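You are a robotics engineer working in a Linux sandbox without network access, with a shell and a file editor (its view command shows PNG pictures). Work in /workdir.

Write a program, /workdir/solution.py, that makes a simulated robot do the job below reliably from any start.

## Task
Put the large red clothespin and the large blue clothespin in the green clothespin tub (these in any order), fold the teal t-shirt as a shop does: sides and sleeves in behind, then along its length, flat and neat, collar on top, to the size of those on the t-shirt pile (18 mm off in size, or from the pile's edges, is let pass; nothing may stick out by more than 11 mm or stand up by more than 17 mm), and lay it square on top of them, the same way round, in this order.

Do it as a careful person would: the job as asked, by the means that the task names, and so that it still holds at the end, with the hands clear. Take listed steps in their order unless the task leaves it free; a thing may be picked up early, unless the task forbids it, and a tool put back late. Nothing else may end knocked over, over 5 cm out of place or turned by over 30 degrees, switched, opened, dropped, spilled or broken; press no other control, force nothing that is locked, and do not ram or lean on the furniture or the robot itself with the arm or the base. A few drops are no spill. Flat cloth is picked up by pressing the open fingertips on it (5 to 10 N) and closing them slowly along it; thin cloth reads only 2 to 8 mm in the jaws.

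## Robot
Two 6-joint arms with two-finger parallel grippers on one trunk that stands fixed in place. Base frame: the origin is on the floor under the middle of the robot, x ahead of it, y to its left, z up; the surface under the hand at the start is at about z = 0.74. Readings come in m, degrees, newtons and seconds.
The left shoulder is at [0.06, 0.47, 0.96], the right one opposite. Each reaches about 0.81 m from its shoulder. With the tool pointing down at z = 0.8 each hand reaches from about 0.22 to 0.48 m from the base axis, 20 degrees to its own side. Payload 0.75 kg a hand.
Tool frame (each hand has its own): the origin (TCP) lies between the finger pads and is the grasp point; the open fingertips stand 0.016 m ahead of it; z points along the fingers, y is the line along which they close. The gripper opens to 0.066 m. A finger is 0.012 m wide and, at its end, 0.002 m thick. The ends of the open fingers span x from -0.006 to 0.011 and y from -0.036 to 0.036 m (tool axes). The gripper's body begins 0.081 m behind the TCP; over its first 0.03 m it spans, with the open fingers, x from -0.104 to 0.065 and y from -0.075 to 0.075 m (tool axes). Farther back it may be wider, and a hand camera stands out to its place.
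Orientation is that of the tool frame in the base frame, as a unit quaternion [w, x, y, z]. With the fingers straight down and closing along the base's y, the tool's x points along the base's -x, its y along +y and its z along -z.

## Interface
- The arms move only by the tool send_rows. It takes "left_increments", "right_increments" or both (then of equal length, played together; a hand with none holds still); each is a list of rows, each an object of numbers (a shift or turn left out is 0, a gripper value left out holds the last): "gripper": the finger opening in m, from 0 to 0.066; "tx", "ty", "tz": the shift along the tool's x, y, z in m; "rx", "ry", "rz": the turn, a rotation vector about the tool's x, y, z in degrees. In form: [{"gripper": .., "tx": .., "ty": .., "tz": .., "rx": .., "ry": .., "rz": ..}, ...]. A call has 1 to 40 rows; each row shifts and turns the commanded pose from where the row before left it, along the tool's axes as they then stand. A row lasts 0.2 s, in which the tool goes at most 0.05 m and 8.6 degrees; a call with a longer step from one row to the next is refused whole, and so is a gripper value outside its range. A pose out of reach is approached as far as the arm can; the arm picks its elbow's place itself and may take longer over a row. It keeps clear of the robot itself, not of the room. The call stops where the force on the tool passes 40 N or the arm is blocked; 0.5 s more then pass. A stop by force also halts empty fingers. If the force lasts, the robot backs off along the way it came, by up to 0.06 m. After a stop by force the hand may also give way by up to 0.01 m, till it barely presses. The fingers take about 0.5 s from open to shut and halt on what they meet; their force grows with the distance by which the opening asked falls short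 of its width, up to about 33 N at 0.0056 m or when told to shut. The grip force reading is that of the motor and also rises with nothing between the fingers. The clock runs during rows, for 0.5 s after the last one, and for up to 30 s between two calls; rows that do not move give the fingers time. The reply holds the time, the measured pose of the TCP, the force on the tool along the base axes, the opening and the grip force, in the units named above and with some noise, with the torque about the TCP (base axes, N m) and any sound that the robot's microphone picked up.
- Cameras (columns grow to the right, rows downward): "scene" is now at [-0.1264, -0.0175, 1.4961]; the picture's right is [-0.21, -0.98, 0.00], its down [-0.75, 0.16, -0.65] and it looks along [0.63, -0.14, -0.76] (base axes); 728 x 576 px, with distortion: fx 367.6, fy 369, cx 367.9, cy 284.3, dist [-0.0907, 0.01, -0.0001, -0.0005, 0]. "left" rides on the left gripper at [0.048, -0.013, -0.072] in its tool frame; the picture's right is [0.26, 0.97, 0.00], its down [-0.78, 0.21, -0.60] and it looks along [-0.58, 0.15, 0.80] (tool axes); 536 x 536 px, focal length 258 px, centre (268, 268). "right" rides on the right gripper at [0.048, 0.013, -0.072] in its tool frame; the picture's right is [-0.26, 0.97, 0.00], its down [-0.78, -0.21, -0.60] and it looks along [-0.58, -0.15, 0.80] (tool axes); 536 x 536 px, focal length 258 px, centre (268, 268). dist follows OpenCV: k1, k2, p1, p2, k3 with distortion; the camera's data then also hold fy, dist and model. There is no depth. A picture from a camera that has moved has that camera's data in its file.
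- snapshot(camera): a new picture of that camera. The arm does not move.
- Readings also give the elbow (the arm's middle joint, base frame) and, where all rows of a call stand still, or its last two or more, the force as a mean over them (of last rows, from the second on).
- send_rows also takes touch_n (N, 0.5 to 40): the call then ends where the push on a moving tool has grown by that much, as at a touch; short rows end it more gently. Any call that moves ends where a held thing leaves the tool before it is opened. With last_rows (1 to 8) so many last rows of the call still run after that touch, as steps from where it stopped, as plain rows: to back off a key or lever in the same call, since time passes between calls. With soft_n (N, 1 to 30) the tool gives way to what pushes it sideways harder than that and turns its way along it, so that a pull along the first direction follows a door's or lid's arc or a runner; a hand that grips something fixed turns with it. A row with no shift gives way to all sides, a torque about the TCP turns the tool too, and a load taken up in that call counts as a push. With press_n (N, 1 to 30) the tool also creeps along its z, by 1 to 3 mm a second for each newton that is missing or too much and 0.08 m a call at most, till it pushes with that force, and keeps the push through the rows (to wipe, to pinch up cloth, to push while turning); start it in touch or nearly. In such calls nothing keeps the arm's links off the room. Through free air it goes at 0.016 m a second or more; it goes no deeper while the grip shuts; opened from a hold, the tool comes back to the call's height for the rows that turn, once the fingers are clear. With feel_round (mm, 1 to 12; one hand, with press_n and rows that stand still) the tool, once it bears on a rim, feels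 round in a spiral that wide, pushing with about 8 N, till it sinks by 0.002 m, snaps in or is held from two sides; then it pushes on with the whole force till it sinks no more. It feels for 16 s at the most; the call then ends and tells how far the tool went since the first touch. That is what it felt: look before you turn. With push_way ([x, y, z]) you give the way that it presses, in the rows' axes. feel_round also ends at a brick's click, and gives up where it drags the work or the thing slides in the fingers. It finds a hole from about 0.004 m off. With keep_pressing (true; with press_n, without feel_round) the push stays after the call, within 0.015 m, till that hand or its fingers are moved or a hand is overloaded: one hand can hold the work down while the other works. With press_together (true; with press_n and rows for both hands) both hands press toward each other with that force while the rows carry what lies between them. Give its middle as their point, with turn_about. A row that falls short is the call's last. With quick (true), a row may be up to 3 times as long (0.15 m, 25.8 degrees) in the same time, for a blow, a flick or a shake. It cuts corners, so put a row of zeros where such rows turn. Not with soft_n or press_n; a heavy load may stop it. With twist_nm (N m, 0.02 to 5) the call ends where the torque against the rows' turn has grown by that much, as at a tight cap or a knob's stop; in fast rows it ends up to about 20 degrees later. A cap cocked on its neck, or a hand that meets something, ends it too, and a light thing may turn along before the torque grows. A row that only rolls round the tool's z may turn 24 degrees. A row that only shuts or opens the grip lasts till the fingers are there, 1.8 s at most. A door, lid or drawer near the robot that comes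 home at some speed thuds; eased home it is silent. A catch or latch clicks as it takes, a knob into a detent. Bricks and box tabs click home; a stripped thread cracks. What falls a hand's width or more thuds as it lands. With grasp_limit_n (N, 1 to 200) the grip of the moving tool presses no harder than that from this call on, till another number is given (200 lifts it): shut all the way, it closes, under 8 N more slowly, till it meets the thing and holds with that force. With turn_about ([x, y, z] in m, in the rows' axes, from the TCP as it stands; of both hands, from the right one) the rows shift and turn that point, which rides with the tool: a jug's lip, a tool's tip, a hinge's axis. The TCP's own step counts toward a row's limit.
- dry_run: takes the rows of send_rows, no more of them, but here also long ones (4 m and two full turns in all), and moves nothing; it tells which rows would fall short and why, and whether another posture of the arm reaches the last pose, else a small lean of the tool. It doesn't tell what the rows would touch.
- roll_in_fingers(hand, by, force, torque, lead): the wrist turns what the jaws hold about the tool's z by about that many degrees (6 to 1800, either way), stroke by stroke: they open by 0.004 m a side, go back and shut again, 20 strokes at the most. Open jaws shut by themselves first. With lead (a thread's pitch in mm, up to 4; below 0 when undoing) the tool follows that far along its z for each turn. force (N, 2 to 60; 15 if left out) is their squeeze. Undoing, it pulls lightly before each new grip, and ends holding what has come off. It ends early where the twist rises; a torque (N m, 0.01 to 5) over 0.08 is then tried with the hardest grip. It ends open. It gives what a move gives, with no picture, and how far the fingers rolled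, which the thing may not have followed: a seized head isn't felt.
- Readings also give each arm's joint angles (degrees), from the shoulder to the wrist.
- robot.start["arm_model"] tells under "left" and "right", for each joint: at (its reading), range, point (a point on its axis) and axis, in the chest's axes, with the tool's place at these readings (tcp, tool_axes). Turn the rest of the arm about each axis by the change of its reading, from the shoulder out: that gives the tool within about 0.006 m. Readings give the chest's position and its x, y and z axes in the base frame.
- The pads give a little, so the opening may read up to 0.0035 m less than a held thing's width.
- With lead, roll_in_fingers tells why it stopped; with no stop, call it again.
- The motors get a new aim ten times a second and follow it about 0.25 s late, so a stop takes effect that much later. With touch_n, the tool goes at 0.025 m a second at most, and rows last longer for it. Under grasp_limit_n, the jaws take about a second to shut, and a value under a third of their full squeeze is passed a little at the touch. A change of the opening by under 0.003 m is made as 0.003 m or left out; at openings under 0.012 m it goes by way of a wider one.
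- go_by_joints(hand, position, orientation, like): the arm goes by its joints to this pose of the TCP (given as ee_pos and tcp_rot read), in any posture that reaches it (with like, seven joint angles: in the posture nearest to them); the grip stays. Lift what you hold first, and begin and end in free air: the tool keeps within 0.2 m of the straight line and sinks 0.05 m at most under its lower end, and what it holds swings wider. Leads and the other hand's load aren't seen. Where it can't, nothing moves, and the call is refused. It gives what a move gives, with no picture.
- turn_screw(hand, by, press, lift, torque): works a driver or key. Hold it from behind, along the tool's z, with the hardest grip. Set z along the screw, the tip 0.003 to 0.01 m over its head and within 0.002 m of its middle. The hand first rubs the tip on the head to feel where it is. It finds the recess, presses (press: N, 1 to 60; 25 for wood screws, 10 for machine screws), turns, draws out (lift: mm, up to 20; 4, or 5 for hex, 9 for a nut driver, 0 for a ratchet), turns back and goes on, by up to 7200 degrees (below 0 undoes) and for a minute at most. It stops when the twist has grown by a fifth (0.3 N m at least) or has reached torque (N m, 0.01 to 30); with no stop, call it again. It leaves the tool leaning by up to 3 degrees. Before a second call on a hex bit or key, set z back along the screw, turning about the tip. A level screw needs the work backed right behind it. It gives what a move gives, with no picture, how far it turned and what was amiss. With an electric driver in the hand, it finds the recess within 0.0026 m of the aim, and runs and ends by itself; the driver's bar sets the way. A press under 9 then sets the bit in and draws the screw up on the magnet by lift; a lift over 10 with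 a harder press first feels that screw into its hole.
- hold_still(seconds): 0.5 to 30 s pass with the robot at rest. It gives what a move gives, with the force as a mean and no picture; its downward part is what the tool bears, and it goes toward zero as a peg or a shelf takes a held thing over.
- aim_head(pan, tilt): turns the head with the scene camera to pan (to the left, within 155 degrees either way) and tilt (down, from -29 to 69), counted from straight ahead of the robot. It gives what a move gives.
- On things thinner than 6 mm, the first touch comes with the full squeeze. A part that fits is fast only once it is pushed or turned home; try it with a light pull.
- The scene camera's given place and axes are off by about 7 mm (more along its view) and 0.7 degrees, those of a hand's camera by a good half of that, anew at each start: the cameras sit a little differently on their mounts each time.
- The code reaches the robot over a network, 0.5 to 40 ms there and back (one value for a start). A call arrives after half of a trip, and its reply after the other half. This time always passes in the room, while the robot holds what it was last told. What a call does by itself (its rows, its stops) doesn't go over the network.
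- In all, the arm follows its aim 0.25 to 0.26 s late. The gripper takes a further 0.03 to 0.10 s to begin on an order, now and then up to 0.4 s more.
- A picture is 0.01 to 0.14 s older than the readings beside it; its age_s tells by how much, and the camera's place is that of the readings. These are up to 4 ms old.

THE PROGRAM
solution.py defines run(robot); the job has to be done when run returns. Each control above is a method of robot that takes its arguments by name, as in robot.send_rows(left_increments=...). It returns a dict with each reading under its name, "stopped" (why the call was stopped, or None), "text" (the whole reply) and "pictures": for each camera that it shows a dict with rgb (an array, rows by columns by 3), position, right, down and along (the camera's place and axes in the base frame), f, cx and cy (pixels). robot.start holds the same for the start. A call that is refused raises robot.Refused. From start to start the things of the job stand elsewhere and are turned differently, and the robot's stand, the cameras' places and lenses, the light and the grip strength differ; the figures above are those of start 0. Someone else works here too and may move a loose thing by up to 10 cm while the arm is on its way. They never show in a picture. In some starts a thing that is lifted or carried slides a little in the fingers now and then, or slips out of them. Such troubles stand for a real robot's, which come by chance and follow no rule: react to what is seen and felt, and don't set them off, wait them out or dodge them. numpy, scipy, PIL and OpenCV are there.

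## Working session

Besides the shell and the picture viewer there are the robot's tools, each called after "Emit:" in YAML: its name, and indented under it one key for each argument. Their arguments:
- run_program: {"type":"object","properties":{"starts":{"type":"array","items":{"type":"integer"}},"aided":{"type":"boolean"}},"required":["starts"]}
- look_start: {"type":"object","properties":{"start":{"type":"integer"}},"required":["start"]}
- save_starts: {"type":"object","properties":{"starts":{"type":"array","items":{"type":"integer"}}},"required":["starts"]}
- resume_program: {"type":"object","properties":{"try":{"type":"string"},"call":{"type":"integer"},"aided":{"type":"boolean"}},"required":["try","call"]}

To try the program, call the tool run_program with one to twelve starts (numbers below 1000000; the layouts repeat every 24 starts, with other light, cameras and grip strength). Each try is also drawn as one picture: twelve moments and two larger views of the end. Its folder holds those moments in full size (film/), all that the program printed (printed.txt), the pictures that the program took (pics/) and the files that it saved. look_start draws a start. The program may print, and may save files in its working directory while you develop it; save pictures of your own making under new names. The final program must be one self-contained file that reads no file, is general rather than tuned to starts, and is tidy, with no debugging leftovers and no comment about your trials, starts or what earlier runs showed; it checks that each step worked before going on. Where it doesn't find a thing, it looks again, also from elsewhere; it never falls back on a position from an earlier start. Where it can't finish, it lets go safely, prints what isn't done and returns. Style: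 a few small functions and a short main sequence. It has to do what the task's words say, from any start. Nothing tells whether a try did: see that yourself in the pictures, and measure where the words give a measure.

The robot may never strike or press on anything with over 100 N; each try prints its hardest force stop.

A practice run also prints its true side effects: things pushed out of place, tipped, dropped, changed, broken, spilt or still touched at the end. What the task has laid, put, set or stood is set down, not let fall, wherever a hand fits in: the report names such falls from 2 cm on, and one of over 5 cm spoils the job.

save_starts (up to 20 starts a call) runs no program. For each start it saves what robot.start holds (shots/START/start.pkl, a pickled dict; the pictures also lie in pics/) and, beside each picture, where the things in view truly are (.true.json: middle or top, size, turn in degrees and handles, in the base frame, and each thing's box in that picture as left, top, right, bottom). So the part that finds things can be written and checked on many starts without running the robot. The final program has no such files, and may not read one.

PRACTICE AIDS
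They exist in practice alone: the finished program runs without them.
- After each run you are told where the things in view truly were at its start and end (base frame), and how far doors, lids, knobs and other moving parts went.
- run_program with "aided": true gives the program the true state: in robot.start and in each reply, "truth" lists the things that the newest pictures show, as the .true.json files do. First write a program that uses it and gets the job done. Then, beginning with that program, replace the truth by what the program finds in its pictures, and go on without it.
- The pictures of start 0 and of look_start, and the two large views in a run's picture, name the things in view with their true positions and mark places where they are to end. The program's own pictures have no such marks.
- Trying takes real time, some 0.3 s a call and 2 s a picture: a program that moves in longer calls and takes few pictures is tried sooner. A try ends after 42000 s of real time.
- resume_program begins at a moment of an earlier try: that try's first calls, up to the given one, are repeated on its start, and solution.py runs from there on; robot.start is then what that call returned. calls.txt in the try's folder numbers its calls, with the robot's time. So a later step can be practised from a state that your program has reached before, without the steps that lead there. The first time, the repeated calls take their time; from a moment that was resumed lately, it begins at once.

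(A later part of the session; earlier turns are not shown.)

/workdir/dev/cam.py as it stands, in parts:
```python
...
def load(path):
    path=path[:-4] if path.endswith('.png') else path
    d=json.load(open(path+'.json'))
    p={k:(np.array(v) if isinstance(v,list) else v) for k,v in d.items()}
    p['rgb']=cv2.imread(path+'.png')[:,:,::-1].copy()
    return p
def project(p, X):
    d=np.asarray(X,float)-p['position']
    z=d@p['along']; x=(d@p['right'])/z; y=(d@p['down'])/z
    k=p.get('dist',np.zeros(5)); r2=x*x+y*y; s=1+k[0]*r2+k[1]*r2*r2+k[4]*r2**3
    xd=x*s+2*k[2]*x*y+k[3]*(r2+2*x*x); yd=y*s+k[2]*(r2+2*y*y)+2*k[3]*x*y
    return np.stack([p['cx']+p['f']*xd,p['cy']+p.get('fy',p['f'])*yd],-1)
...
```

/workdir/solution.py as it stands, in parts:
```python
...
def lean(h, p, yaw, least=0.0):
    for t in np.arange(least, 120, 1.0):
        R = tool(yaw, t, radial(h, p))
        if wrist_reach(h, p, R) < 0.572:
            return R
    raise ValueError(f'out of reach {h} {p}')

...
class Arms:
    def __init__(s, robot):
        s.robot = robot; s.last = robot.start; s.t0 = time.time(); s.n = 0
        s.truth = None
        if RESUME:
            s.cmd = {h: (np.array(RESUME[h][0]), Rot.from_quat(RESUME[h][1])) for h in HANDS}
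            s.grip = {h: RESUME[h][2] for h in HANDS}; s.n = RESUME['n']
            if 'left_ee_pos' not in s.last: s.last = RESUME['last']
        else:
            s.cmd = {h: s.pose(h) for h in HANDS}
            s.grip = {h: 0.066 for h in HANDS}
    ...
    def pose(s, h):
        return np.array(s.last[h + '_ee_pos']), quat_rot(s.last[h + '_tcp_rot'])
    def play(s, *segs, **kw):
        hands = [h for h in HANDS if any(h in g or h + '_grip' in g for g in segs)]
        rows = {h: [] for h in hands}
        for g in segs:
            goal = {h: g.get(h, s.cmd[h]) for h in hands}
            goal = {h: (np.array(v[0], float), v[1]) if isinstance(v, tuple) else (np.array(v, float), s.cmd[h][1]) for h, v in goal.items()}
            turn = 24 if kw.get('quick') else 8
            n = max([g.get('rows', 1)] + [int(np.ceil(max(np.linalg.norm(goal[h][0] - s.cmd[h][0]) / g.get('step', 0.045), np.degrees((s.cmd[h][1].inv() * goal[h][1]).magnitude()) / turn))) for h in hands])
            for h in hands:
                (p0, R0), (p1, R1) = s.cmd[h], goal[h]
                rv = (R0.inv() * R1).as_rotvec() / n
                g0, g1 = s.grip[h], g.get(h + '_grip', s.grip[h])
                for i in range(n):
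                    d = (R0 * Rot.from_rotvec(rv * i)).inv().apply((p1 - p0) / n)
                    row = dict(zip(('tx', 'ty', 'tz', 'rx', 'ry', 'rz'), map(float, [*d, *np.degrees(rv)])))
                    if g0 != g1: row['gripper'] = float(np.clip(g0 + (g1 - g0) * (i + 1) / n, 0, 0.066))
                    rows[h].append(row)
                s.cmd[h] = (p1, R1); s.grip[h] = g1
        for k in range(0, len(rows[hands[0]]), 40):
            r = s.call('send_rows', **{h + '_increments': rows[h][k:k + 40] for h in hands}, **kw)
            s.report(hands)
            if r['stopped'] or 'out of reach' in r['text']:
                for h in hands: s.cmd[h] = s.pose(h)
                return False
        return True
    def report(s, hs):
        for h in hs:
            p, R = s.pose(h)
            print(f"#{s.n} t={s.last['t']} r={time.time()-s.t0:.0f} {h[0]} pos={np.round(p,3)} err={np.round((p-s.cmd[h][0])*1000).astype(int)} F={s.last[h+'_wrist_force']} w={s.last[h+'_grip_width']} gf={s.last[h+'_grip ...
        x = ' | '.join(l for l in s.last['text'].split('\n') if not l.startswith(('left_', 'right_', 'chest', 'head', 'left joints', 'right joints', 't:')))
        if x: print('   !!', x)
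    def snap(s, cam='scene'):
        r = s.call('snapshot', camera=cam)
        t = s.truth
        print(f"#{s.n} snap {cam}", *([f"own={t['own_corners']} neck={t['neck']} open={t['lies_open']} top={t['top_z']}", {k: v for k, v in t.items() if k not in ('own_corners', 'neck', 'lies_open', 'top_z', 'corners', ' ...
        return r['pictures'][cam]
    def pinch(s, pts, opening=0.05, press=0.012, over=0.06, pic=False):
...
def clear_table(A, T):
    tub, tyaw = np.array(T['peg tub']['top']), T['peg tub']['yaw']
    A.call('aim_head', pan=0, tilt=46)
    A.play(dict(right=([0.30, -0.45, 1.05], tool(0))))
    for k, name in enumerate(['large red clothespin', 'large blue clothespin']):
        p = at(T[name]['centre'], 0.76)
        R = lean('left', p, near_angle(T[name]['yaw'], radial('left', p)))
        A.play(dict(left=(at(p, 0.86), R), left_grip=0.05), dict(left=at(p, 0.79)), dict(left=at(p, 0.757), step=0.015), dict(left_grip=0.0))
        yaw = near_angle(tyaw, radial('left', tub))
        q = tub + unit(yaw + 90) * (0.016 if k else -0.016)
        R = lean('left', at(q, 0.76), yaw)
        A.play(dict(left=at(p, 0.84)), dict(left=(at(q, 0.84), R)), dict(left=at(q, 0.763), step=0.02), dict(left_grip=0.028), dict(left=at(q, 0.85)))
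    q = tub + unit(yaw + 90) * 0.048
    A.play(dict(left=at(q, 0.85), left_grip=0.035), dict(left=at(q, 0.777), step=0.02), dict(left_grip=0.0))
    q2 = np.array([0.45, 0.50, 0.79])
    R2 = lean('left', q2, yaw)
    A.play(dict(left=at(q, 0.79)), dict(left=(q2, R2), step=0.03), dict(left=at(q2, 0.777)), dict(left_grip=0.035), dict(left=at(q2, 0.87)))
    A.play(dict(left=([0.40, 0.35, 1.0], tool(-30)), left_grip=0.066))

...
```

```bash
cd /workdir; cat > dev/lib2.py <<'E'
import time, json
import numpy as np, cv2
from scipy.spatial.transform import Rotation as Rot

TABLE = 0.74
HANDS = ('left', 'right')
SIDE = {'left': 1, 'right': -1}
OTHER = {'left': 'right', 'right': 'left'}
SHOULDER = {h: np.array([0.06, 0.47 * s, 0.96]) for h, s in SIDE.items()}
DOWN = Rot.from_matrix(np.diag([-1.0, 1.0, -1.0]))
UP = np.array([0.0, 0.0, 1.0])
COLOURS = {'red': (-15, 12, 0.3), 'orange': (14, 27, 0.42), 'green': (110, 155, 0.33), 'teal': (162, 203, 0.22), 'blue': (212, 240, 0.33)}
LAYOUT = {(0.553, 0.215): 0, (0.531, 0.215): 1, (0.615, 0.159): 2, (0.46, 0.087): 3, (0.554, 0.218): 4, (0.544, 0.256): 5, (0.586, 0.096): 6, (0.534, 0.153): 7, (0.541, 0.194): 8, (0.449, 0.037): 9, (0.465, 0.265): 10, (0.522, 0.044): 11, (0.604, 0.17): 12, (0.545, 0.276): 13, (0.592, 0.271): 14, (0.564, 0.336): 15, (0.532, 0.129): 16, (0.576, 0.312): 17, (0.461, 0.0): 18, (0.631, 0.127): 19, (0.571, 0.119): 20, (0.639, 0.137): 21, (0.577, 0.123): 22, (0.463, 0.253): 23}

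def print(*a):
    with open('log.txt', 'a') as f: f.write(' '.join(str(np.round(x, 3)) if isinstance(x, (np.ndarray, float)) else str(x) for x in a) + '\n')

def unit(deg):
    return np.array([np.cos(np.radians(deg)), np.sin(np.radians(deg)), 0.0])

def heading(v):
    return np.degrees(np.arctan2(v[1], v[0]))

def near_angle(a, ref, period=180.0):
    return ref + (a - ref + period / 2) % period - period / 2

def at(p, z):
    return np.array([p[0], p[1], z], float)

def radial(h, p):
    return heading(np.array(p[:2]) - SHOULDER[h][:2])

def rot(pose):
    return Rot.from_rotvec([pose[5], -pose[4], 0], degrees=True) * Rot.from_euler('z', pose[3], degrees=True) * DOWN

def pose_at(p, yaw, tilt=0.0, toward=None):
    return np.array([*p, yaw, *(tilt * unit(yaw if toward is None else toward))[:2]], float)

def reach(h, p, yaw=None, least=0.0, toward=None, limit=0.578):
    yaw = radial(h, p) if yaw is None else yaw
    toward = radial(h, p) if toward is None else toward
    tilts = np.arange(least, 125, 1.0)
    wrist = np.array(p) - SHOULDER[h] - 0.2 * (np.outer(np.sin(np.radians(tilts)), unit(toward)) - np.outer(np.cos(np.radians(tilts)), UP))
    far = np.linalg.norm(wrist, axis=1)
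    return pose_at(p, yaw, tilts[np.argmax(far <= max(limit, far.min()))], toward)

def shifted(pose, by):
    return pose + np.array([*by, 0, 0, 0])

def landed(pose, opening=0.0, z=TABLE):
    tips = rot(pose).apply([[x, y * opening / 2, 0.016] for x in (-0.006, 0.011) for y in (-1, 1)])
    return shifted(pose, UP * (z - tips[:, 2].min() - pose[2]))

class Arms:
    def __init__(s, robot):
        s.robot = robot; s.last = robot.start; s.t0 = time.time(); s.n = 0; s.truth = None
        s.cmd = {h: np.zeros(6) for h in HANDS}
        s.cmd = {h: s.pose(h) for h in HANDS}
        s.grip = {h: 0.066 for h in HANDS}
        s.white = {c: white_of(p['rgb']) for c, p in robot.start['pictures'].items()}
    def call(s, name, **kw):
        r = getattr(s.robot, name)(**kw); s.n += 1
        if 'left_ee_pos' in r: s.last = r
        for t in r.get('truth', []):
            if 'teal' in t['name']: s.truth = t
        return r
    def pose(s, h):
        R = Rot.from_quat(np.roll(s.last[h + '_tcp_rot'], -1)); z = R.apply(UP)
        pose = pose_at(s.last[h + '_ee_pos'], 0, np.degrees(np.arccos(np.clip(-z[2], -1, 1))), heading(z))
        pose[3] = near_angle(-np.degrees((rot(pose).inv() * R).as_rotvec()[2]), s.cmd[h][3], 360)
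        return pose
    def width(s, h):
        return s.last[h + '_grip_width']
    def play(s, *legs, **kw):
        hands = [h for h in HANDS if any(h in g or h + '_grip' in g for g in legs)]
        rows = {h: [] for h in hands}
        for g in legs:
            goal = {h: np.array([*g.get(h, []), *s.cmd[h][len(g.get(h, [])):]], float) for h in hands}
            n = g.get('rows', 1)
            for h in hands:
                turn = 4 * max((rot(a).inv() * rot(b)).magnitude() for a, b in zip(*(np.linspace(s.cmd[h], goal[h], 5)[k:k + 4] for k in (0, 1))))
                n = max(n, int(np.ceil(max(np.linalg.norm((goal[h] - s.cmd[h])[:3]) / g.get('step', 0.045), np.degrees(turn) / 8))))
            for h in hands:
                way = np.linspace(s.cmd[h], goal[h], n + 1)
                grips = np.linspace(s.grip[h], g.get(h + '_grip', s.grip[h]), n + 1)
                for a, b, grip in zip(way, way[1:], grips[1:]):
                    back = rot(a).inv()
                    row = dict(zip(('tx', 'ty', 'tz', 'rx', 'ry', 'rz'), map(float, [*back.apply((b - a)[:3]), *(back * rot(b)).as_rotvec(degrees=True)])))
                    rows[h].append({**row, 'gripper': float(grip)} if grip != grips[0] else row)
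                s.cmd[h], s.grip[h] = goal[h], grips[-1]
        for k in range(0, len(rows[hands[0]]), 40):
            r = s.call('send_rows', **{h + '_increments': rows[h][k:k + 40] for h in hands}, **kw)
            s.report(hands)
            if r['stopped'] or 'out of reach' in r['text']:
                for h in hands: s.cmd[h] = s.pose(h)
                return False
        return True
    def report(s, hs):
        for h in hs:
            p = s.pose(h)
            print(f"#{s.n} t={s.last['t']} r={time.time()-s.t0:.0f} {h[0]} {np.round(p[:3],3)} {np.round(p[3:]).astype(int)} err={np.round((p-s.cmd[h])[:3]*1000).astype(int)} F={s.last[h+'_wrist_force']} w={s.width(h)}")
        x = ' | '.join(l for l in s.last['text'].split('\n') if not l.startswith(('left_', 'right_', 'chest', 'head', 'left joints', 'right joints', 't:')))
        if x: print('   !!', x)
    def snap(s, cam='scene', tag=None):
        pic = s.call('snapshot', camera=cam)['pictures'][cam]
        t = s.truth
        print(f"#{s.n} snap {cam} {tag}", *([f"own={t['own_corners']} neck={t['neck']} open={t['lies_open']} top={t['top_z']}", {k: v for k, v in t.items() if k not in ('own_corners', 'neck', 'lies_open', 'top_z', 'corners', 'centre', 'name', 'box')}] if t and cam == 'scene' else []))
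        if tag: np.savez_compressed(f'tag_{tag}.npz', white=s.white[cam], **{k: np.array(v) for k, v in pic.items() if k in ('rgb', 'position', 'right', 'down', 'along', 'f', 'fy', 'cx', 'cy', 'dist')})
        return {**pic, 'white': s.white[cam]}

def white_of(rgb):
    least = rgb.min(2)
    return np.median(rgb[least >= np.percentile(least, 95)], axis=0).astype(np.float32)

def project(pic, points):
    d = np.asarray(points, float) - pic['position']
    depth = np.maximum(d @ pic['along'], 1e-3)
    x, y = d @ pic['right'] / depth, d @ pic['down'] / depth
    k1, k2, p1, p2, k3 = pic.get('dist', np.zeros(5))
    r2 = np.minimum(x * x + y * y, 4.0)
    gain = 1 + r2 * (k1 + r2 * (k2 + r2 * k3))
    return np.stack([pic['cx'] + pic['f'] * (x * gain + 2 * p1 * x * y + p2 * (r2 + 2 * x * x)),
                     pic['cy'] + pic.get('fy', pic['f']) * (y * gain + 2 * p2 * x * y + p1 * (r2 + 2 * y * y))], -1)

RES = 0.002
GRID = np.stack(np.meshgrid(np.arange(0.1, 1.0, RES), np.arange(-1.0, 0.75, RES), indexing='ij'), -1)

def top_view(pic, z):
    uv = project(pic, np.dstack([GRID, np.full(GRID.shape[:2], z)])).astype(np.float32)
    return cv2.remap(pic['rgb'].astype(np.float32) / pic['white'], uv[..., 0], uv[..., 1], cv2.INTER_LINEAR)

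def colour_mask(view, colour):
    low, high, least = COLOURS[colour]
    hue, sat, val = cv2.split(cv2.cvtColor(cv2.GaussianBlur(view, (0, 0), 0.8), cv2.COLOR_RGB2HSV))
    return (((hue - low) % 360 < high - low) & (sat > least) & (val > 0.08)).astype(np.uint8)

def largest(mask):
    n, labels, stats, _ = cv2.connectedComponentsWithStats(mask)
    return (labels == 1 + np.argmax(stats[1:, 4])).astype(np.uint8) if n > 1 else mask

def outline(mask):
    c = max(cv2.findContours(mask, cv2.RETR_EXTERNAL, cv2.CHAIN_APPROX_NONE)[0], key=len)[:, 0]
    return np.c_[GRID[c[:, 1], c[:, 0]], np.zeros(len(c))]

def cloth(pic, z=TABLE + 0.004):
    return outline(largest(colour_mask(top_view(pic, z), 'teal')))

def table_front(pic):
    view = top_view(pic, TABLE)
    white = (view.min(2) > 0.6) & (view.min(2) > 0.8 * view.max(2))
    return GRID[np.argmax(white[:, abs(GRID[0, :, 1] + 0.1) < 0.4].mean(1) > 0.3), 0, 0]

def tip(C, way, depth=0.01):
    d = C @ way
    return C[d > d.max() - depth].mean(0)

def strip_frame(C, lo=0.04, hi=0.19):
    ang = 0.0
    for _ in range(4):
        U, V = C @ unit(ang), C @ unit(ang + 90)
        u0 = np.percentile(U, 6)
        band = (U > u0 + lo) & (U < u0 + hi)
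        mid = (V[band].max() + V[band].min()) / 2
        sides = [band & (s * (V - mid) > 0) for s in (1, -1)]
        turn = np.degrees(np.mean([np.polyfit(U[k], V[k], 1)[0] for k in sides]))
        ang += turn
    a, b = (np.median(V[k]) for k in sides)
    return unit(ang) * u0 + unit(ang + 90) * (a + b) / 2, ang, (a - b) / 2, U.max() - u0

def pile_of(pic):
    C = outline(largest(colour_mask(top_view(pic, TABLE + 0.04), 'orange') * (GRID[..., 1] < -0.1) * (GRID[..., 0] < 0.85)).astype(np.uint8))
    c, size, ang = cv2.minAreaRect(C[:, :2].astype(np.float32))
    yaw = near_angle(ang, 0, 90)
    return at(c, 0), yaw, np.ptp(C @ unit(yaw)), np.ptp(C @ unit(yaw + 90))

def park(A, hands=HANDS):
    A.play({h: A.cmd[h][:3] + UP * 0.07 for h in hands}, {h: pose_at([0.33, 0.50 * SIDE[h], 1.0], 0) for h in hands})

def pinch(A, poses, opening=0.04, press=0.012, z=TABLE, slide=None, over=0.07, tag=None):
    low = {h: landed(p, opening, z) for h, p in poses.items()}
    A.play({**{h: reach(h, p[:3] + UP * over, p[3], np.hypot(*p[4:]), heading(p[4:]) if any(p[4:]) else None) for h, p in low.items()}, **{h + '_grip': opening for h in low}}, {h: shifted(p, UP * 0.02) for h, p in low.items()})
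    aim = {h: shifted(p, at(A.cmd[h] - A.pose(h), -press)) for h, p in low.items()}
    by = {h: slide[h] if slide else np.zeros(3) for h in low}
    A.play({**{h: shifted(p, UP * 0.003) for h, p in aim.items()}, 'step': 0.02},
           {**{h: shifted(p, 0.65 * by[h] - UP * 0.003) for h, p in aim.items()}, **{h + '_grip': 0.014 for h in low}, 'rows': 3},
           {**{h: shifted(p, by[h]) for h, p in aim.items()}, **{h + '_grip': 0.0 for h in low}})
    if tag: [A.snap(h, tag + h[0]) for h in low]
    return all(A.width(h) > 0.0008 for h in low)

def both(x, half, z, least=0, y=0.0, yaw=None):
    return {h: reach(h, [x, y + s * half, z], yaw, least) for h, s in SIDE.items()}

def toward(p, q, d):
    v = at(q, 0) - at(p, 0)
    return np.array(p, float) + v / np.linalg.norm(v) * d

def clear_table(A, T):
    tub, tyaw = np.array(T['peg tub']['top']), T['peg tub']['yaw']
    h = 'left'
    for k, name in enumerate(['large red clothespin', 'large blue clothespin']):
        p = at(T[name]['centre'], 0.76)
        P = reach(h, p, near_angle(T[name]['yaw'], radial(h, p)))
        A.play(dict(left=shifted(P, UP * 0.1), left_grip=0.05), dict(left=at(p, 0.79)), dict(left=at(p, 0.757), step=0.015), dict(left_grip=0.0))
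        yaw = near_angle(tyaw, radial(h, tub))
        q = tub + unit(yaw + 90) * (0.016 if k else -0.016)
        A.play(dict(left=at(p, 0.84)), dict(left=shifted(reach(h, at(q, 0.76), yaw), UP * 0.08)), dict(left=at(q, 0.763), step=0.02), dict(left_grip=0.028), dict(left=at(q, 0.85)))
    q = tub + unit(yaw + 90) * 0.048
    A.play(dict(left=at(q, 0.85), left_grip=0.035), dict(left=at(q, 0.777), step=0.02), dict(left_grip=0.0))
    q2 = np.array([0.50, 0.42, 0.79]) + unit(yaw + 90) * 0.048
    A.play(dict(left=at(q, 0.79)), dict(left=reach(h, q2, yaw), step=0.03), dict(left=at(q2, 0.777)), dict(left_grip=0.035), dict(left=at(q2, 0.87)))

def open_by_sleeves(A):
    A.snap(tag='heap')
    a, b, s = 'left', 'right', -1
    p = toward(at(A.truth['own_corners'][2], 0.76), A.truth['centre'], 0.012)
    pinch(A, {a: reach(a, p, least=10)}, 0.05)
    A.play({a: reach(a, [0.45, -0.05 * s, 1.0], least=30), b: pose_at([0.42, 0.30 * s, 0.96], -75 * s, 30)}, {a: reach(a, [0.42, -0.03 * s, 1.38], least=70), b: pose_at([0.45, 0.15 * s, 0.90], -90 * s, 80), b + '_grip': 0.066}, dict(rows=3))
    for k in range(3):
        A.snap(tag='hang'); A.snap(b, 'hangb')
        p = np.array(A.truth['own_corners'][3])
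        A.play({b: p + [0, 0.05 * s, -0.02]}, {b: p + [0, -0.008 * s, -0.02]}, {b: p + [0, -0.008 * s, 0.02], 'step': 0.02}, {b: p + [0, -0.008 * s, 0.023], b + '_grip': 0.0}, dict(rows=2))
        if A.width(b) > 0.0008: break
        A.play({b: pose_at([0.45, 0.15 * s, 0.90], -90 * s, 80), b + '_grip': 0.066})
    d = np.linalg.norm((A.pose('left') - A.pose('right'))[:3]); print('d', d)
    v = np.array([0, 0.7 * s, -0.7]) * (d / 2 - 0.03); m = np.array([0.42, 0, 1.19])
    A.play({b: pose_at(m + v, -70 * s, 55), a: reach(a, m - v, least=60)}, both(0.29, d / 2, 1.16, 30), dict(rows=1))
    A.snap(tag='stretch')
    A.play(both(0.37, d / 2, 1.02, 20), both(0.51, d / 2, 0.86), both(0.65, d / 2, 0.785), dict(left_grip=0.04, right_grip=0.04))
    park(A)
    return A.snap(tag='lay1')

def open_by_hem(A, near):
    for k in range(2):
        hem = sorted(A.truth['own_corners'][:2], key=lambda p: -p[1])
        c = np.mean([np.mean(hem, 0), A.truth['neck']], 0)
        pts = {h: toward(at(p, 0.76), c, 0.014) for h, p in zip(HANDS, hem)}
        yaw = heading(pts['left'] - pts['right']) - 90
        if pinch(A, {h: reach(h, p, yaw) for h, p in pts.items()}): break
        A.play(dict(left_grip=0.04, right_grip=0.04)); park(A); A.snap()
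    half = np.linalg.norm(pts['left'] - pts['right']) / 2
    print('half', half)
    A.play(both(0.42, half, 1.0, yaw=0), both(0.5, half, 1.27, 40, yaw=0), both(0.69, half, 1.22, yaw=0), dict(rows=1))
    A.snap(tag='hemhang')
    A.play(both(0.61, half, 1.12, 20, yaw=0), both(near + 0.16, half, 0.88, yaw=0), both(near + 0.03, half, 0.78, yaw=0), both(near, half, 0.765, yaw=0), dict(left_grip=0.03, right_grip=0.03))
    park(A)
    return A.snap(tag='flat')
E
cat > dev/e.py <<'E'
STARTS = [0, 1, 4, 5, 10, 12, 13, 14, 15, 16, 17, 23]
FOLD = 0.219

def arc(h, P, Q, rise):
    out = []
    for t, z in ((0.12, 0.6), (0.5, 1.0), (0.85, 0.7), (1.0, 0.0)):
        p = P + (Q - P) * t
        out.append(reach(h, p[:3] + UP * rise * z, p[3], np.hypot(*p[4:])))
    return out

def turn_over(A, moves, opening=0.04, tag=None, top=0.010, z=TABLE):
    ok = pinch(A, {h: m[0] for h, m in moves.items()}, opening, slide={h: m[1] for h, m in moves.items()}, z=z)
    print('pinch ok', ok)
    ways = {}
    for h, (P, slide, q, rise) in moves.items():
        ways[h] = arc(h, landed(shifted(P, slide)), landed(reach(h, at(q, 0.77), P[3]), z=TABLE + top), rise)
    A.play(*[{**{h: w[k] for h, w in ways.items()}, 'step': 0.025} for k in range(4)])
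    if tag: A.snap(tag=tag)
    A.play({**{h + '_grip': 0.03 for h in moves}, **{h: A.cmd[h][:3] + UP * 0.003 for h in moves}}, {h: A.cmd[h][:3] + at(toward([0, 0, 0], moves[h][2] - moves[h][0][:3], 0.015), 0.03) for h in moves})

def side_fold(A, C, frame, h, V):
    o, ang, half, length = frame; s = SIDE[h]; u, v = unit(ang), unit(ang + 90) * s
    cuff = tip(C[(C - o) @ u > 0.2], unit(ang + s * 100), 0.015)
    vin = (cuff - o) @ v - 0.02; p = cuff - v * 0.004
    P = reach(h, at(p, 0.76), ang, toward=None)
    if np.hypot(*P[4:]) > 8: P = reach(h, at(p, 0.76), ang - s * 15, toward=ang - s * 15)
    sleeve = (P, -v * 0.016, p + v * (FOLD - vin - (p - o) @ v), (vin - 0.1) * 0.75)
    p = o + u * 0.025 + v * (half - 0.004); vin = half - 0.02
    hem = (reach(h, at(p, 0.76), ang), -v * 0.016, p + v * (FOLD - vin - (p - o) @ v), 0.04)
    if V == 2:
        g = OTHER[h]; p = o + u * 0.03 + v * (half - 0.010)
        turn_over(A, {h: sleeve, g: (reach(g, at(p, 0.76)), np.zeros(3), p + v * (FOLD - 2 * (half - 0.010) - 0.01), 0.045)}, tag=h + 'hold')
    else:
        for k, m in enumerate((sleeve, hem) if V == 0 else (hem, sleeve)):
            turn_over(A, {h: m})
            if k == 0:
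                park(A, [h]); A.snap(tag=h + 'half')
    park(A)
    return A.snap(tag=h + 'fold')

def length_fold(A, pic, L):
    C = cloth(pic, TABLE + 0.008)
    o, ang, half, length = strip_frame(C, 0.03, 0.33); print('strip', o, ang, half, length)
    u, v = unit(ang), unit(ang + 90)
    moves = {}
    for h, s in SIDE.items():
        if L == 0:
            p = o + u * 0.004 + v * s * (half - 0.022); uin = 0.024
            P, slide = reach(h, at(p, 0.76), ang - s * 90), u * 0.018
        else:
            p = o + u * 0.02 + v * s * (half - 0.006); uin = 0.02
            P, slide = reach(h, at(p, 0.76), ang), -v * s * 0.016
        q = p + slide + u * (2 * (length - 0.244) + 0.045 - 2 * uin)
        moves[h] = (P, slide, q, 0.15)
    turn_over(A, moves, 0.045, tag='lenhold', top=0.025)
    park(A)
    return A.snap(tag='lenfold')

def transfer(A, pic, pile, T):
    C = cloth(pic, TABLE + 0.015)
    o, ang, half, length = strip_frame(C, 0.03, 0.16); print('pack', o, ang, half, length)
    u = unit(ang); h = 'right'
    if T == 0:
        pinch(A, {h: reach(h, at(o + u * 0.012, 0.76), ang + 90)}, 0.06, press=0.008, slide={h: u * 0.015}, tag='grab')
    else:
        P = landed(pose_at(at(o, 0), ang + 90, 48, ang), 0.06)
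        low = rot(P).apply([[0, 0.03, 0.016], [0, -0.03, 0.016]]); low = low[np.argmin(low[:, 2])]
        P = shifted(P, -at(low, 0))
        A.play({h: shifted(P, UP * 0.08 - u * 0.025), h + '_grip': 0.06}, {h: shifted(P, -UP * 0.004 - u * 0.025), 'step': 0.02}, {h: shifted(P, -UP * 0.004 + u * 0.025), 'step': 0.015})
        A.snap(h, 'scoop')
        A.play({h: shifted(P, -UP * 0.016 + u * 0.008), h + '_grip': 0.0, 'rows': 4}); A.snap(h, 'grabr')
    p = A.cmd[h][:3].copy()
    A.play({h: pose_at(at(p + u * 0.05, 0.87), ang + 90, 10, ang), 'step': 0.03}, {h: reach(h, at(p + u * 0.06 - [0, 0.05, 0], 1.0), ang + 90), 'step': 0.03}, {h: reach(h, [0.42, -0.25, 1.06], ang + 60), 'step': 0.03})
    A.snap(tag='carry')
    c, yaw, L, W = pile; w = unit(yaw); near = c - w * L / 2
    A.play({h: reach(h, at(near + w * 0.17, 1.07), yaw - 90), 'step': 0.03}, {h: reach(h, at(near + w * 0.255, 1.045), yaw - 90), 'step': 0.03}, dict(rows=3))
    A.snap(tag='over')
    tilt = 45 if T else 20
    A.play(*[{h: reach(h, at(near + w * d, z), yaw - 90, t, yaw), 'step': 0.02} for d, z, t in ((0.22, 0.99, 10), (0.12, 0.90, 20), (0.04, 0.835, tilt), (0.005, 0.81, tilt))])
    A.snap(tag='laid')
    A.play({h + '_grip': 0.04, h: A.cmd[h][:3] - w * 0.004}, {h: A.cmd[h][:3] - w * 0.05 + UP * 0.02, 'step': 0.02})
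    A.play({h: A.cmd[h][:3] + UP * 0.08}, {h: pose_at([0.30, -0.10, 1.0], 0)})
    A.snap(tag='end')
    A.play({h: reach(h, at(c - w * 0.16, 1.02), yaw)}); A.snap(h, 'endr')

def run(robot):
    A = Arms(robot)
    T = {t['name']: t for t in robot.start['truth']}
    k = STARTS.index(LAYOUT[tuple(T['peg tub']['top'][:2])])
    V, L, TR = k % 3, k // 3 % 2, k // 6
    print('variant', V, L, TR)
    A.call('aim_head', pan=0, tilt=46)
    park(A)
    pic = A.snap(tag='start'); front = table_front(pic); print('front', front)
    A.play(dict(right=pose_at([0.30, -0.10, 1.0], 0))); pile = pile_of(A.snap(tag='pile')); print('pile', *pile)
    park(A, ['right'])
    clear_table(A, T); park(A, ['left'])
    open_by_sleeves(A)
    pic = open_by_hem(A, max(0.265, front + 0.03))
    C = cloth(pic); frame = strip_frame(C); print('frame', *frame)
    for h in HANDS:
        pic = side_fold(A, cloth(pic), frame, h, V)
    pic = length_fold(A, pic, L)
    transfer(A, pic, pile, TR)
E
cat > dev/mk.py <<'E'
import sys
open('/workdir/solution.py','w').write('\n'.join(open(f).read() for f in sys.argv[1:]))
E
cat > dev/fake.py <<'E'
"""Run solution.py against a kinematic stand-in that replays given pictures."""
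import sys, pickle, json, os, numpy as np
sys.path.insert(0,'/workdir/dev'); from cam import load
from scipy.spatial.transform import Rotation as Rot
class Fake:
    class Refused(Exception): pass
    def __init__(s,n,pics):
        s.start=pickle.load(open(f'/workdir/shots/{n}/start.pkl','rb')); s.truth=json.load(open(f'/workdir/shots/{n}/pics/000_scene.true.json'))['things']
        s.start['truth']=s.truth; s.r=dict(s.start); s.pics=pics; s.rows=0; s.tag=None
    def aim_head(s,**k): return s.r
    def send_rows(s,**k):
        s.r=dict(s.r); s.r['stopped']=None; s.r['text']=''
        for h in ('left','right'):
            rows=k.get(h+'_increments',[]); assert len(rows)<=40
            p=np.array(s.r[h+'_ee_pos'],float); R=Rot.from_quat(np.roll(s.r[h+'_tcp_rot'],-1))
            for row in rows:
                t=[row.get(a,0) for a in ('tx','ty','tz')]; w=[row.get(a,0) for a in ('rx','ry','rz')]
                assert np.linalg.norm(t)<=0.05 and np.linalg.norm(w)<=8.6,(t,w)
                p=p+R.apply(t); R=R*Rot.from_rotvec(w,degrees=True)
                if 'gripper' in row: assert 0<=row['gripper']<=0.066; s.r[h+'_grip_width']=max(row['gripper'],0.004)
                sh=np.array([0.06,0.47 if h=='left' else -0.47,0.96]); d=np.linalg.norm(p-R.apply([0,0,0.2])-sh)
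                if d>0.592: print('FAR',h,np.round(p,3),round(d,3))
                body=p+R.apply([[x,y,-0.081] for x in (-0.104,0.065) for y in (-0.075,0.075)])
                if body[:,2].min()<0.742: print('LOW',h,np.round(p,3),round(body[:,2].min(),3))
                if ((body[:,0]<0.17)&(body[:,2]<0.835)).any(): print('PLATE',h,np.round(p,3))
            s.r[h+'_ee_pos']=list(p); s.r[h+'_tcp_rot']=list(np.roll(R.as_quat(),1))
        s.rows+=max(len(v) for a,v in k.items() if a.endswith('increments')); s.r['t']=round(s.r['t']+0.5+0.2*max(len(v) for a,v in k.items() if a.endswith('increments')),1)
        return s.r
    def snapshot(s,camera):
        tag=sys._getframe(2).f_locals.get('tag')
        p,tr=s.pics(camera,tag)
        return {'pictures':{camera:p},'truth':tr or s.truth}
E
python3 dev/mk.py dev/lib2.py dev/e.py; mkdir -p /tmp/f; cd /tmp/f; rm -f log.txt; cat > /tmp/t.py <<'E'
import sys; sys.path[:0]=['/workdir','/workdir/dev']
from fake import *
import solution
def pics(cam,tag):
    tr=None
    if tag=='hang': tr=[dict(name='teal',own_corners=[[0.343,0.081,0.894],[0.433,0.05,1.08],[0.42,-0.013,1.372],[0.435,0.0,0.894]],neck=[0,0,0],lies_open=0,top_z=0)]
    if tag=='lay1': tr=[dict(name='teal',own_corners=[[0.33,0.16,0.74],[0.38,-0.17,0.74],[0.42,-0.013,1.372],[0.435,0.0,0.894]],neck=[0.6,0,0],lies_open=0,top_z=0)]
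    return load('/workdir/runs/011_start15/pics/042_scene'),tr
for n in (0,1,4,15):
    R=Fake(n,pics); solution.run(R); print(n,R.r['t'])
E
python3 /tmp/t.py; grep -v snap log.txt | head -90 | cut -c1-150
```

```text
LOW right [ 0.499 -0.251  0.783] 0.733
LOW right [ 0.512 -0.276  0.754] 0.704
LOW right [ 0.524 -0.301  0.725] 0.675
LOW right [ 0.524 -0.272  0.725] 0.675
LOW right [ 0.524 -0.243  0.725] 0.675
LOW right [ 0.524 -0.243  0.738] 0.688
LOW right [ 0.524 -0.243  0.752] 0.702
LOW right [ 0.524 -0.243  0.765] 0.715
LOW right [ 0.524 -0.243  0.768] 0.718
LOW right [ 0.524 -0.243  0.768] 0.718
LOW right [ 0.524 -0.243  0.768] 0.718
FAR right [ 0.558 -0.044  0.868] 0.595
PLATE left [0.246 0.133 0.747]
FAR right [ 0.651 -0.157  0.812] 0.592
FAR left [0.639 0.148 0.882] 0.597
FAR right [ 0.651 -0.157  0.847] 0.595
FAR right [ 0.651 -0.157  0.882] 0.6
0 152.9
LOW right [ 0.512 -0.27   0.783] 0.733
LOW right [ 0.528 -0.3    0.754] 0.704
LOW right [ 0.543 -0.33   0.725] 0.675
LOW right [ 0.543 -0.301  0.725] 0.675
LOW right [ 0.543 -0.272  0.725] 0.675
LOW right [ 0.543 -0.272  0.738] 0.688
LOW right [ 0.543 -0.272  0.752] 0.702
LOW right [ 0.543 -0.272  0.765] 0.715
LOW right [ 0.543 -0.272  0.768] 0.718
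LOW right [ 0.543 -0.272  0.768] 0.718
LOW right [ 0.543 -0.272  0.768] 0.718
FAR right [ 0.56  -0.043  0.868] 0.593
PLATE left [0.246 0.132 0.747]
FAR left [0.638 0.148 0.847] 0.595
FAR left [0.638 0.148 0.882] 0.6
FAR right [ 0.65  -0.156  0.847] 0.595
FAR right [ 0.65  -0.156  0.882] 0.6
1 152.5
LOW right [ 0.516 -0.204  0.76 ] 0.71
LOW right [ 0.532 -0.218  0.725] 0.675
LOW right [ 0.532 -0.189  0.725] 0.675
LOW right [ 0.532 -0.16   0.725] 0.675
LOW right [ 0.532 -0.16   0.738] 0.688
LOW right [ 0.532 -0.16   0.752] 0.702
LOW right [ 0.532 -0.16   0.765] 0.715
LOW right [ 0.532 -0.16   0.768] 0.718
LOW right [ 0.532 -0.16   0.768] 0.718
LOW right [ 0.532 -0.16   0.768] 0.718
FAR right [ 0.558 -0.044  0.868] 0.595
PLATE left [0.246 0.132 0.747]
FAR left [0.638 0.148 0.847] 0.595
FAR left [0.638 0.148 0.882] 0.6
FAR right [ 0.651 -0.156  0.847] 0.595
FAR right [ 0.651 -0.156  0.882] 0.6
4 141.5
FAR right [ 0.35  -0.015  1.002] 0.596
FAR right [ 0.35  -0.015  1.037] 0.611
LOW right [ 0.478 -0.116  0.76 ] 0.71
LOW right [ 0.485 -0.107  0.725] 0.675
LOW right [ 0.485 -0.078  0.725] 0.675
LOW right [ 0.485 -0.049  0.725] 0.675
LOW right [ 0.485 -0.049  0.738] 0.688
LOW right [ 0.485 -0.049  0.752] 0.702
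LOW right [ 0.485 -0.049  0.765] 0.715
LOW right [ 0.485 -0.049  0.768] 0.718
LOW right [ 0.485 -0.049  0.768] 0.718
LOW right [ 0.485 -0.049  0.768] 0.718
FAR right [ 0.556 -0.045  0.868] 0.593
PLATE left [0.245 0.132 0.747]
FAR left [0.639 0.148 0.847] 0.593
FAR left [0.639 0.148 0.882] 0.598
FAR right [ 0.652 -0.158  0.847] 0.595
FAR right [ 0.652 -0.158  0.882] 0.6
PLATE right [ 0.228 -0.008  0.836]
PLATE right [ 0.228 -0.008  0.819]
PLATE right [ 0.228 -0.008  0.803]
PLATE right [ 0.228 -0.008  0.786]
PLATE right [ 0.228 -0.008  0.769]
PLATE right [ 0.241 -0.009  0.769]
PLATE right [ 0.253 -0.009  0.769]
PLATE right [ 0.266 -0.009  0.769]
PLATE right [ 0.278 -0.009  0.769]
PLATE right [ 0.274 -0.009  0.766]
PLATE right [ 0.27  -0.009  0.763]
PLATE right [ 0.265 -0.009  0.76 ]
PLATE right [ 0.261 -0.009  0.757]
PLATE right [ 0.271 -0.009  0.78 ]
PLATE right [ 0.291 -0.521  0.81 ]
PLATE right [ 0.287 -0.522  0.81 ]
PLATE right [ 0.272 -0.527  0.817]
PLATE right [ 0.258 -0.531  0.823]
PLATE right [ 0.243 -0.536  0.83 ]
15 138.9
variant 0 0 0
#2 t=2.9 r=0 l [0.33 0.5  1.  ] [0 0 0] err=[0 0 0] F=[-0.2, -0.3, 0.4] w=0.066
#2 t=2.9 r=0 r [ 0.33 -0.5   1.  ] [0 0 0] err=[0 0 0] F=[0.2, 0.8, 0.0] w=0.066
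front 0.22
#4 t=5.2 r=0 r [ 0.3 -0.1  1. ] [0 0 0] err=[0 0 0] F=[0.2, 0.8, 0.0] w=0.066
pile [ 0.4  -0.49  0.  ] 17.745 0.239 0.219
#6 t=8.1 r=0 r [ 0.33 -0.5   1.  ] [0 0 0] err=[0 0 0] F=[0.2, 0.8, 0.0] w=0.066
#7 t=12.0 r=0 l [0.292 0.067 0.757] [-13   0   0] err=[0 0 0] F=[-0.2, -0.3, 0.4] w=0.004
#8 t=15.7 r=0 l [0.539 0.208 0.85 ] [-64   0   0] err=[0 0 0] F=[-0.2, -0.3, 0.4] w=0.028
#9 t=18.4 r=0 l [0.448 0.064 0.757] [-96   0   0] err=[0 0 0] F=[-0.2, -0.3, 0.4] w=0.004
#10 t=21.7 r=0 l [0.567 0.222 0.85 ] [-64   0   0] err=[0 0 0] F=[-0.2, -0.3, 0.4] w=0.028
#11 t=23.4 r=0 l [0.596 0.236 0.777] [-64   0   0] err=[0 0 0] F=[-0.2, -0.3, 0.4] w=0.004
#12 t=26.7 r=0 l [0.543 0.441 0.87 ] [-64   0   0] err=[0 0 0] F=[-0.2, -0.3, 0.4] w=0.035
#13 t=29.4 r=0 l [0.33 0.5  1.  ] [0 0 0] err=[0 0 0] F=[-0.2, -0.3, 0.4] w=0.035
#15 t=33.1 r=0 l [ 0.504 -0.045  0.779] [-49  20 -23] err=[0 0 0] F=[-0.2, -0.3, 0.4] w=0.05
#16 t=34.8 r=0 l [ 0.504 -0.045  0.747] [-49  20 -23] err=[0 0 0] F=[-0.2, -0.3, 0.4] w=0.004
#17 t=39.9 r=0 l [0.42 0.03 1.38] [-51  53 -65] err=[0 0 0] F=[-0.2, -0.3, 0.4] w=0.004
#17 t=39.9 r=0 r [ 0.45 -0.15  0.9 ] [90  0 80] err=[0 0 0] F=[0.2, 0.8, 0.0] w=0.066
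#20 t=43.2 r=1 r [ 0.524 -0.243  0.768] [90  0 80] err=[0 0 0] F=[0.2, 0.8, 0.0] w=0.004
d 0.678
#21 t=46.5 r=1 l [0.29  0.339 1.16 ] [-30  26 -15] err=[0 0 0] F=[-0.2, -0.3, 0.4] w=0.004
#21 t=46.5 r=1 r [ 0.29  -0.339  1.16 ] [30 26 15] err=[0 0 0] F=[0.2, 0.8, 0.0] w=0.004
#23 t=49.8 r=1 l [0.65  0.339 0.785] [-13   8  -2] err=[0 0 0] F=[-0.2, -0.3, 0.4] w=0.04
#23 t=49.8 r=1 r [ 0.65  -0.339  0.785] [13  8  2] err=[0 0 0] F=[0.2, 0.8, 0.0] w=0.04
#24 t=52.5 r=1 l [0.33 0.5  1.  ] [0 0 0] err=[0 0 0] F=[-0.2, -0.3, 0.4] w=0.04
#24 t=52.5 r=1 r [ 0.33 -0.5   1.  ] [0 0 0] err=[0 0 0] F=[0.2, 0.8, 0.0] w=0.04
#26 t=55.2 r=1 l [0.339 0.15  0.776] [9 0 0] err=[0 0 0] F=[-0.2, -0.3, 0.4] w=0.04
#26 t=55.2 r=1 r [ 0.387 -0.158  0.776] [9 0 0] err=[0 0 0] F=[0.2, 0.8, 0.0] w=0.04
#27 t=56.9 r=1 l [0.339 0.15  0.744] [9 0 0] err=[0 0 0] F=[-0.2, -0.3, 0.4] w=0.004
#27 t=56.9 r=1 r [ 0.387 -0.158  0.744] [9 0 0] err=[0 0 0] F=[0.2, 0.8, 0.0] w=0.004
half 0.156
#28 t=61.2 r=1 l [0.69  0.156 1.22 ] [  0  76 -38] err=[0 0 0] F=[-0.2, -0.3, 0.4] w=0.004
#28 t=61.2 r=1 r [ 0.69  -0.156  1.22 ] [ 0 76 38] err=[0 0 0] F=[0.2, 0.8, 0.0] w=0.004
#30 t=65.5 r=1 l [0.265 0.156 0.765] [0 0 0] err=[0 0 0] F=[-0.2, -0.3, 0.4] w=0.03
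#30 t=65.5 r=1 r [ 0.265 -0.156  0.765] [0 0 0] err=[0 0 0] F=[0.2, 0.8, 0.0] w=0.03
#31 t=68.2 r=1 l [0.33 0.5  1.  ] [0 0 0] err=[0 0 0] F=[-0.2, -0.3, 0.4] w=0.03
#31 t=68.2 r=1 r [ 0.33 -0.5   1.  ] [0 0 0] err=[0 0 0] F=[0.2, 0.8, 0.0] w=0.03
frame [ 0.25  -0.009  0.   ] -1.535 0.173 0.434
#33 t=70.9 r=1 l [0.569 0.227 0.776] [-2  0  0] err=[0 0 0] F=[-0.2, -0.3, 0.4] w=0.04
#34 t=72.6 r=1 l [0.568 0.211 0.744] [-2  0  0] err=[0 0 0] F=[-0.2, -0.3, 0.4] w=0.004
pinch ok True
#35 t=76.1 r=1 l [ 0.562 -0.026  0.767] [ -2  29 -29] err=[0 0 0] F=[-0.2, -0.3, 0.4] w=0.004
#36 t=77.0 r=1 l [ 0.562 -0.041  0.797] [ -2  29 -29] err=[0 0 0] F=[-0.2, -0.3, 0.4] w=0.03
#37 t=80.7 r=1 l [0.33 0.5  1.  ] [0 0 0] err=[0 0 0] F=[-0.2, -0.3, 0.4] w=0.03
#39 t=83.4 r=1 l [0.279 0.16  0.776] [-2  0  0] err=[0 0 0] F=[-0.2, -0.3, 0.4] w=0.04
#40 t=85.1 r=1 l [0.279 0.144 0.744] [-2  0  0] err=[0 0 0] F=[-0.2, -0.3, 0.4] w=0.004
pinch ok True
#41 t=87.2 r=1 l [0.276 0.057 0.766] [-2  0  0] err=[0 0 0] F=[-0.2, -0.3, 0.4] w=0.004
#42 t=88.1 r=1 l [0.276 0.042 0.796] [-2  0  0] err=[0 0 0] F=[-0.2, -0.3, 0.4] w=0.03
#43 t=91.2 r=1 l [0.33 0.5  1.  ] [0 0 0] err=[0 0 0] F=[-0.2, -0.3, 0.4] w=0.03
#43 t=91.2 r=1 r [ 0.33 -0.5   1.  ] [0 0 0] err=[0 0 0] F=[0.2, 0.8, 0.0] w=0.03
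#45 t=94.1 r=1 r [ 0.554 -0.21   0.776] [-2  0  0] err=[0 0 0] F=[0.2, 0.8, 0.0] w=0.04
#46 t=95.8 r=1 r [ 0.554 -0.194  0.744] [-2  0  0] err=[0 0 0] F=[0.2, 0.8, 0.0] w=0.004
pinch ok True
#47 t=98.3 r=1 r [ 0.558 -0.059  0.768] [-2 15 13] err=[0 0 0] F=[0.2, 0.8, 0.0] w=0.004
#48 t=99.2 r=1 r [ 0.558 -0.044  0.798] [-2 15 13] err=[0 0 0] F=[0.2, 0.8, 0.0] w=0.03
#49 t=102.5 r=1 r [ 0.33 -0.5   1.  ] [0 0 0] err=[0 0 0] F=[0.2, 0.8, 0.0] w=0.03
#51 t=105.2 r=1 r [ 0.27  -0.178  0.776] [-2  0  0] err=[0 0 0] F=[0.2, 0.8, 0.0] w=0.04
#52 t=106.9 r=1 r [ 0.271 -0.162  0.744] [-2  0  0] err=[0 0 0] F=[0.2, 0.8, 0.0] w=0.004
pinch ok True
#53 t=109.0 r=1 r [ 0.273 -0.075  0.766] [-2  0  0] err=[0 0 0] F=[0.2, 0.8, 0.0] w=0.004
#54 t=109.9 r=1 r [ 0.273 -0.06   0.796] [-2  0  0] err=[0 0 0] F=[0.2, 0.8, 0.0] w=0.03
#55 t=113.0 r=1 l [0.33 0.5  1.  ] [0 0 0] err=[0 0 0] F=[-0.2, -0.3, 0.4] w=0.03
#55 t=113.0 r=1 r [ 0.33 -0.5   1.  ] [0 0 0] err=[0 0 0] F=[0.2, 0.8, 0.0] w=0.03
strip [ 0.248 -0.02   0.   ] 2.302 0.175 0.426
#57 t=116.3 r=2 l [0.246 0.133 0.776] [-88   0   0] err=[0 0 0] F=[-0.2, -0.3, 0.4] w=0.045
#57 t=116.3 r=2 r [ 0.258 -0.173  0.776] [92  0  0] err=[0 0 0] F=[0.2, 0.8, 0.0] w=0.045
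#58 t=118.0 r=2 l [0.264 0.133 0.744] [-88   0   0] err=[0 0 0] F=[-0.2, -0.3, 0.4] w=0.004
#58 t=118.0 r=2 r [ 0.276 -0.172  0.744] [92  0  0] err=[0 0 0] F=[0.2, 0.8, 0.0] w=0.004
pinch ok True
#59 t=123.1 r=2 l [0.624 0.148 0.782] [-88  19 -11] err=[0 0 0] F=[-0.2, -0.3, 0.4] w=0.004
#59 t=123.1 r=2 r [ 0.636 -0.158  0.782] [92 20 11] err=[0 0 0] F=[0.2, 0.8, 0.0] w=0.004
#61 t=124.0 r=2 l [0.639 0.148 0.812] [-88  19 -11] err=[0 0 0] F=[-0.2, -0.3, 0.4] w=0.03
#61 t=124.0 r=2 r [ 0.651 -0.157  0.812] [92 20 11] err=[0 0 0] F=[0.2, 0.8, 0.0] w=0.03
#62 t=127.3 r=2 l [0.33 0.5  1.  ] [0 0 0] err=[0 0 0] F=[-0.2, -0.3, 0.4] w=0.03
#62 t=127.3 r=2 r [ 0.33 -0.5   1.  ] [0 0 0] err=[0 0 0] F=[0.2, 0.8, 0.0] w=0.03
pack [ 0.245 -0.009  0.   ] -1.277 0.17 0.426
#64 t=130.6 r=2 r [ 0.257 -0.009  0.776] [89  0  0] err=[0 0 0] F=[0.2, 0.8, 0.0] w=0.06
#65 t=132.3 r=2 r [ 0.272 -0.009  0.748] [89  0  0] err=[0 0 0] F=[0.2, 0.8, 0.0] w=0.004
#67 t=136.4 r=2 r [ 0.42 -0.25  1.06] [59  0  0] err=[0 0 0] F=[0.2, 0.8, 0.0] w=0.004
#69 t=141.5 r=2 r [ 0.529 -0.448  1.045] [-72   0   0] err=[0 0 0] F=[0.2, 0.8, 0.0] w=0.004
#71 t=146.0 r=2 r [ 0.291 -0.524  0.81 ] [-72  19   6] err=[0 0 0] F=[0.2, 0.8, 0.0] w=0.004
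#73 t=147.3 r=2 r [ 0.244 -0.54   0.83 ] [-72  19   6] err=[0 0 0] F=[0.2, 0.8, 0.0] w=0.04
#74 t=150.4 r=2 r [ 0.3 -0.1  1. ] [0 0 0] err=[0 0 0] F=[0.2, 0.8, 0.0] w=0.04
#76 t=152.9 r=2 r [ 0.248 -0.538  1.02 ] [18  0  0] err=[0 0 0] F=[0.2, 0.8, 0.0] w=0.04
variant 1 0 0
#2 t=2.7 r=0 l [0.33 0.5  1.  ] [0 0 0] err=[0 0 0] F=[0.1, -1.1, 0.1] w=0.066
#2 t=2.7 r=0 r [ 0.33 -0.5   1.  ] [0 0 0] err=[0 0 0] F=[0.5, 0.1, 0.8] w=0.066
front 0.22
#4 t=5.0 r=0 r [ 0.3 -0.1  1. ] [0 0 0] err=[0 0 0] F=[0.5, 0.1, 0.8] w=0.066
```

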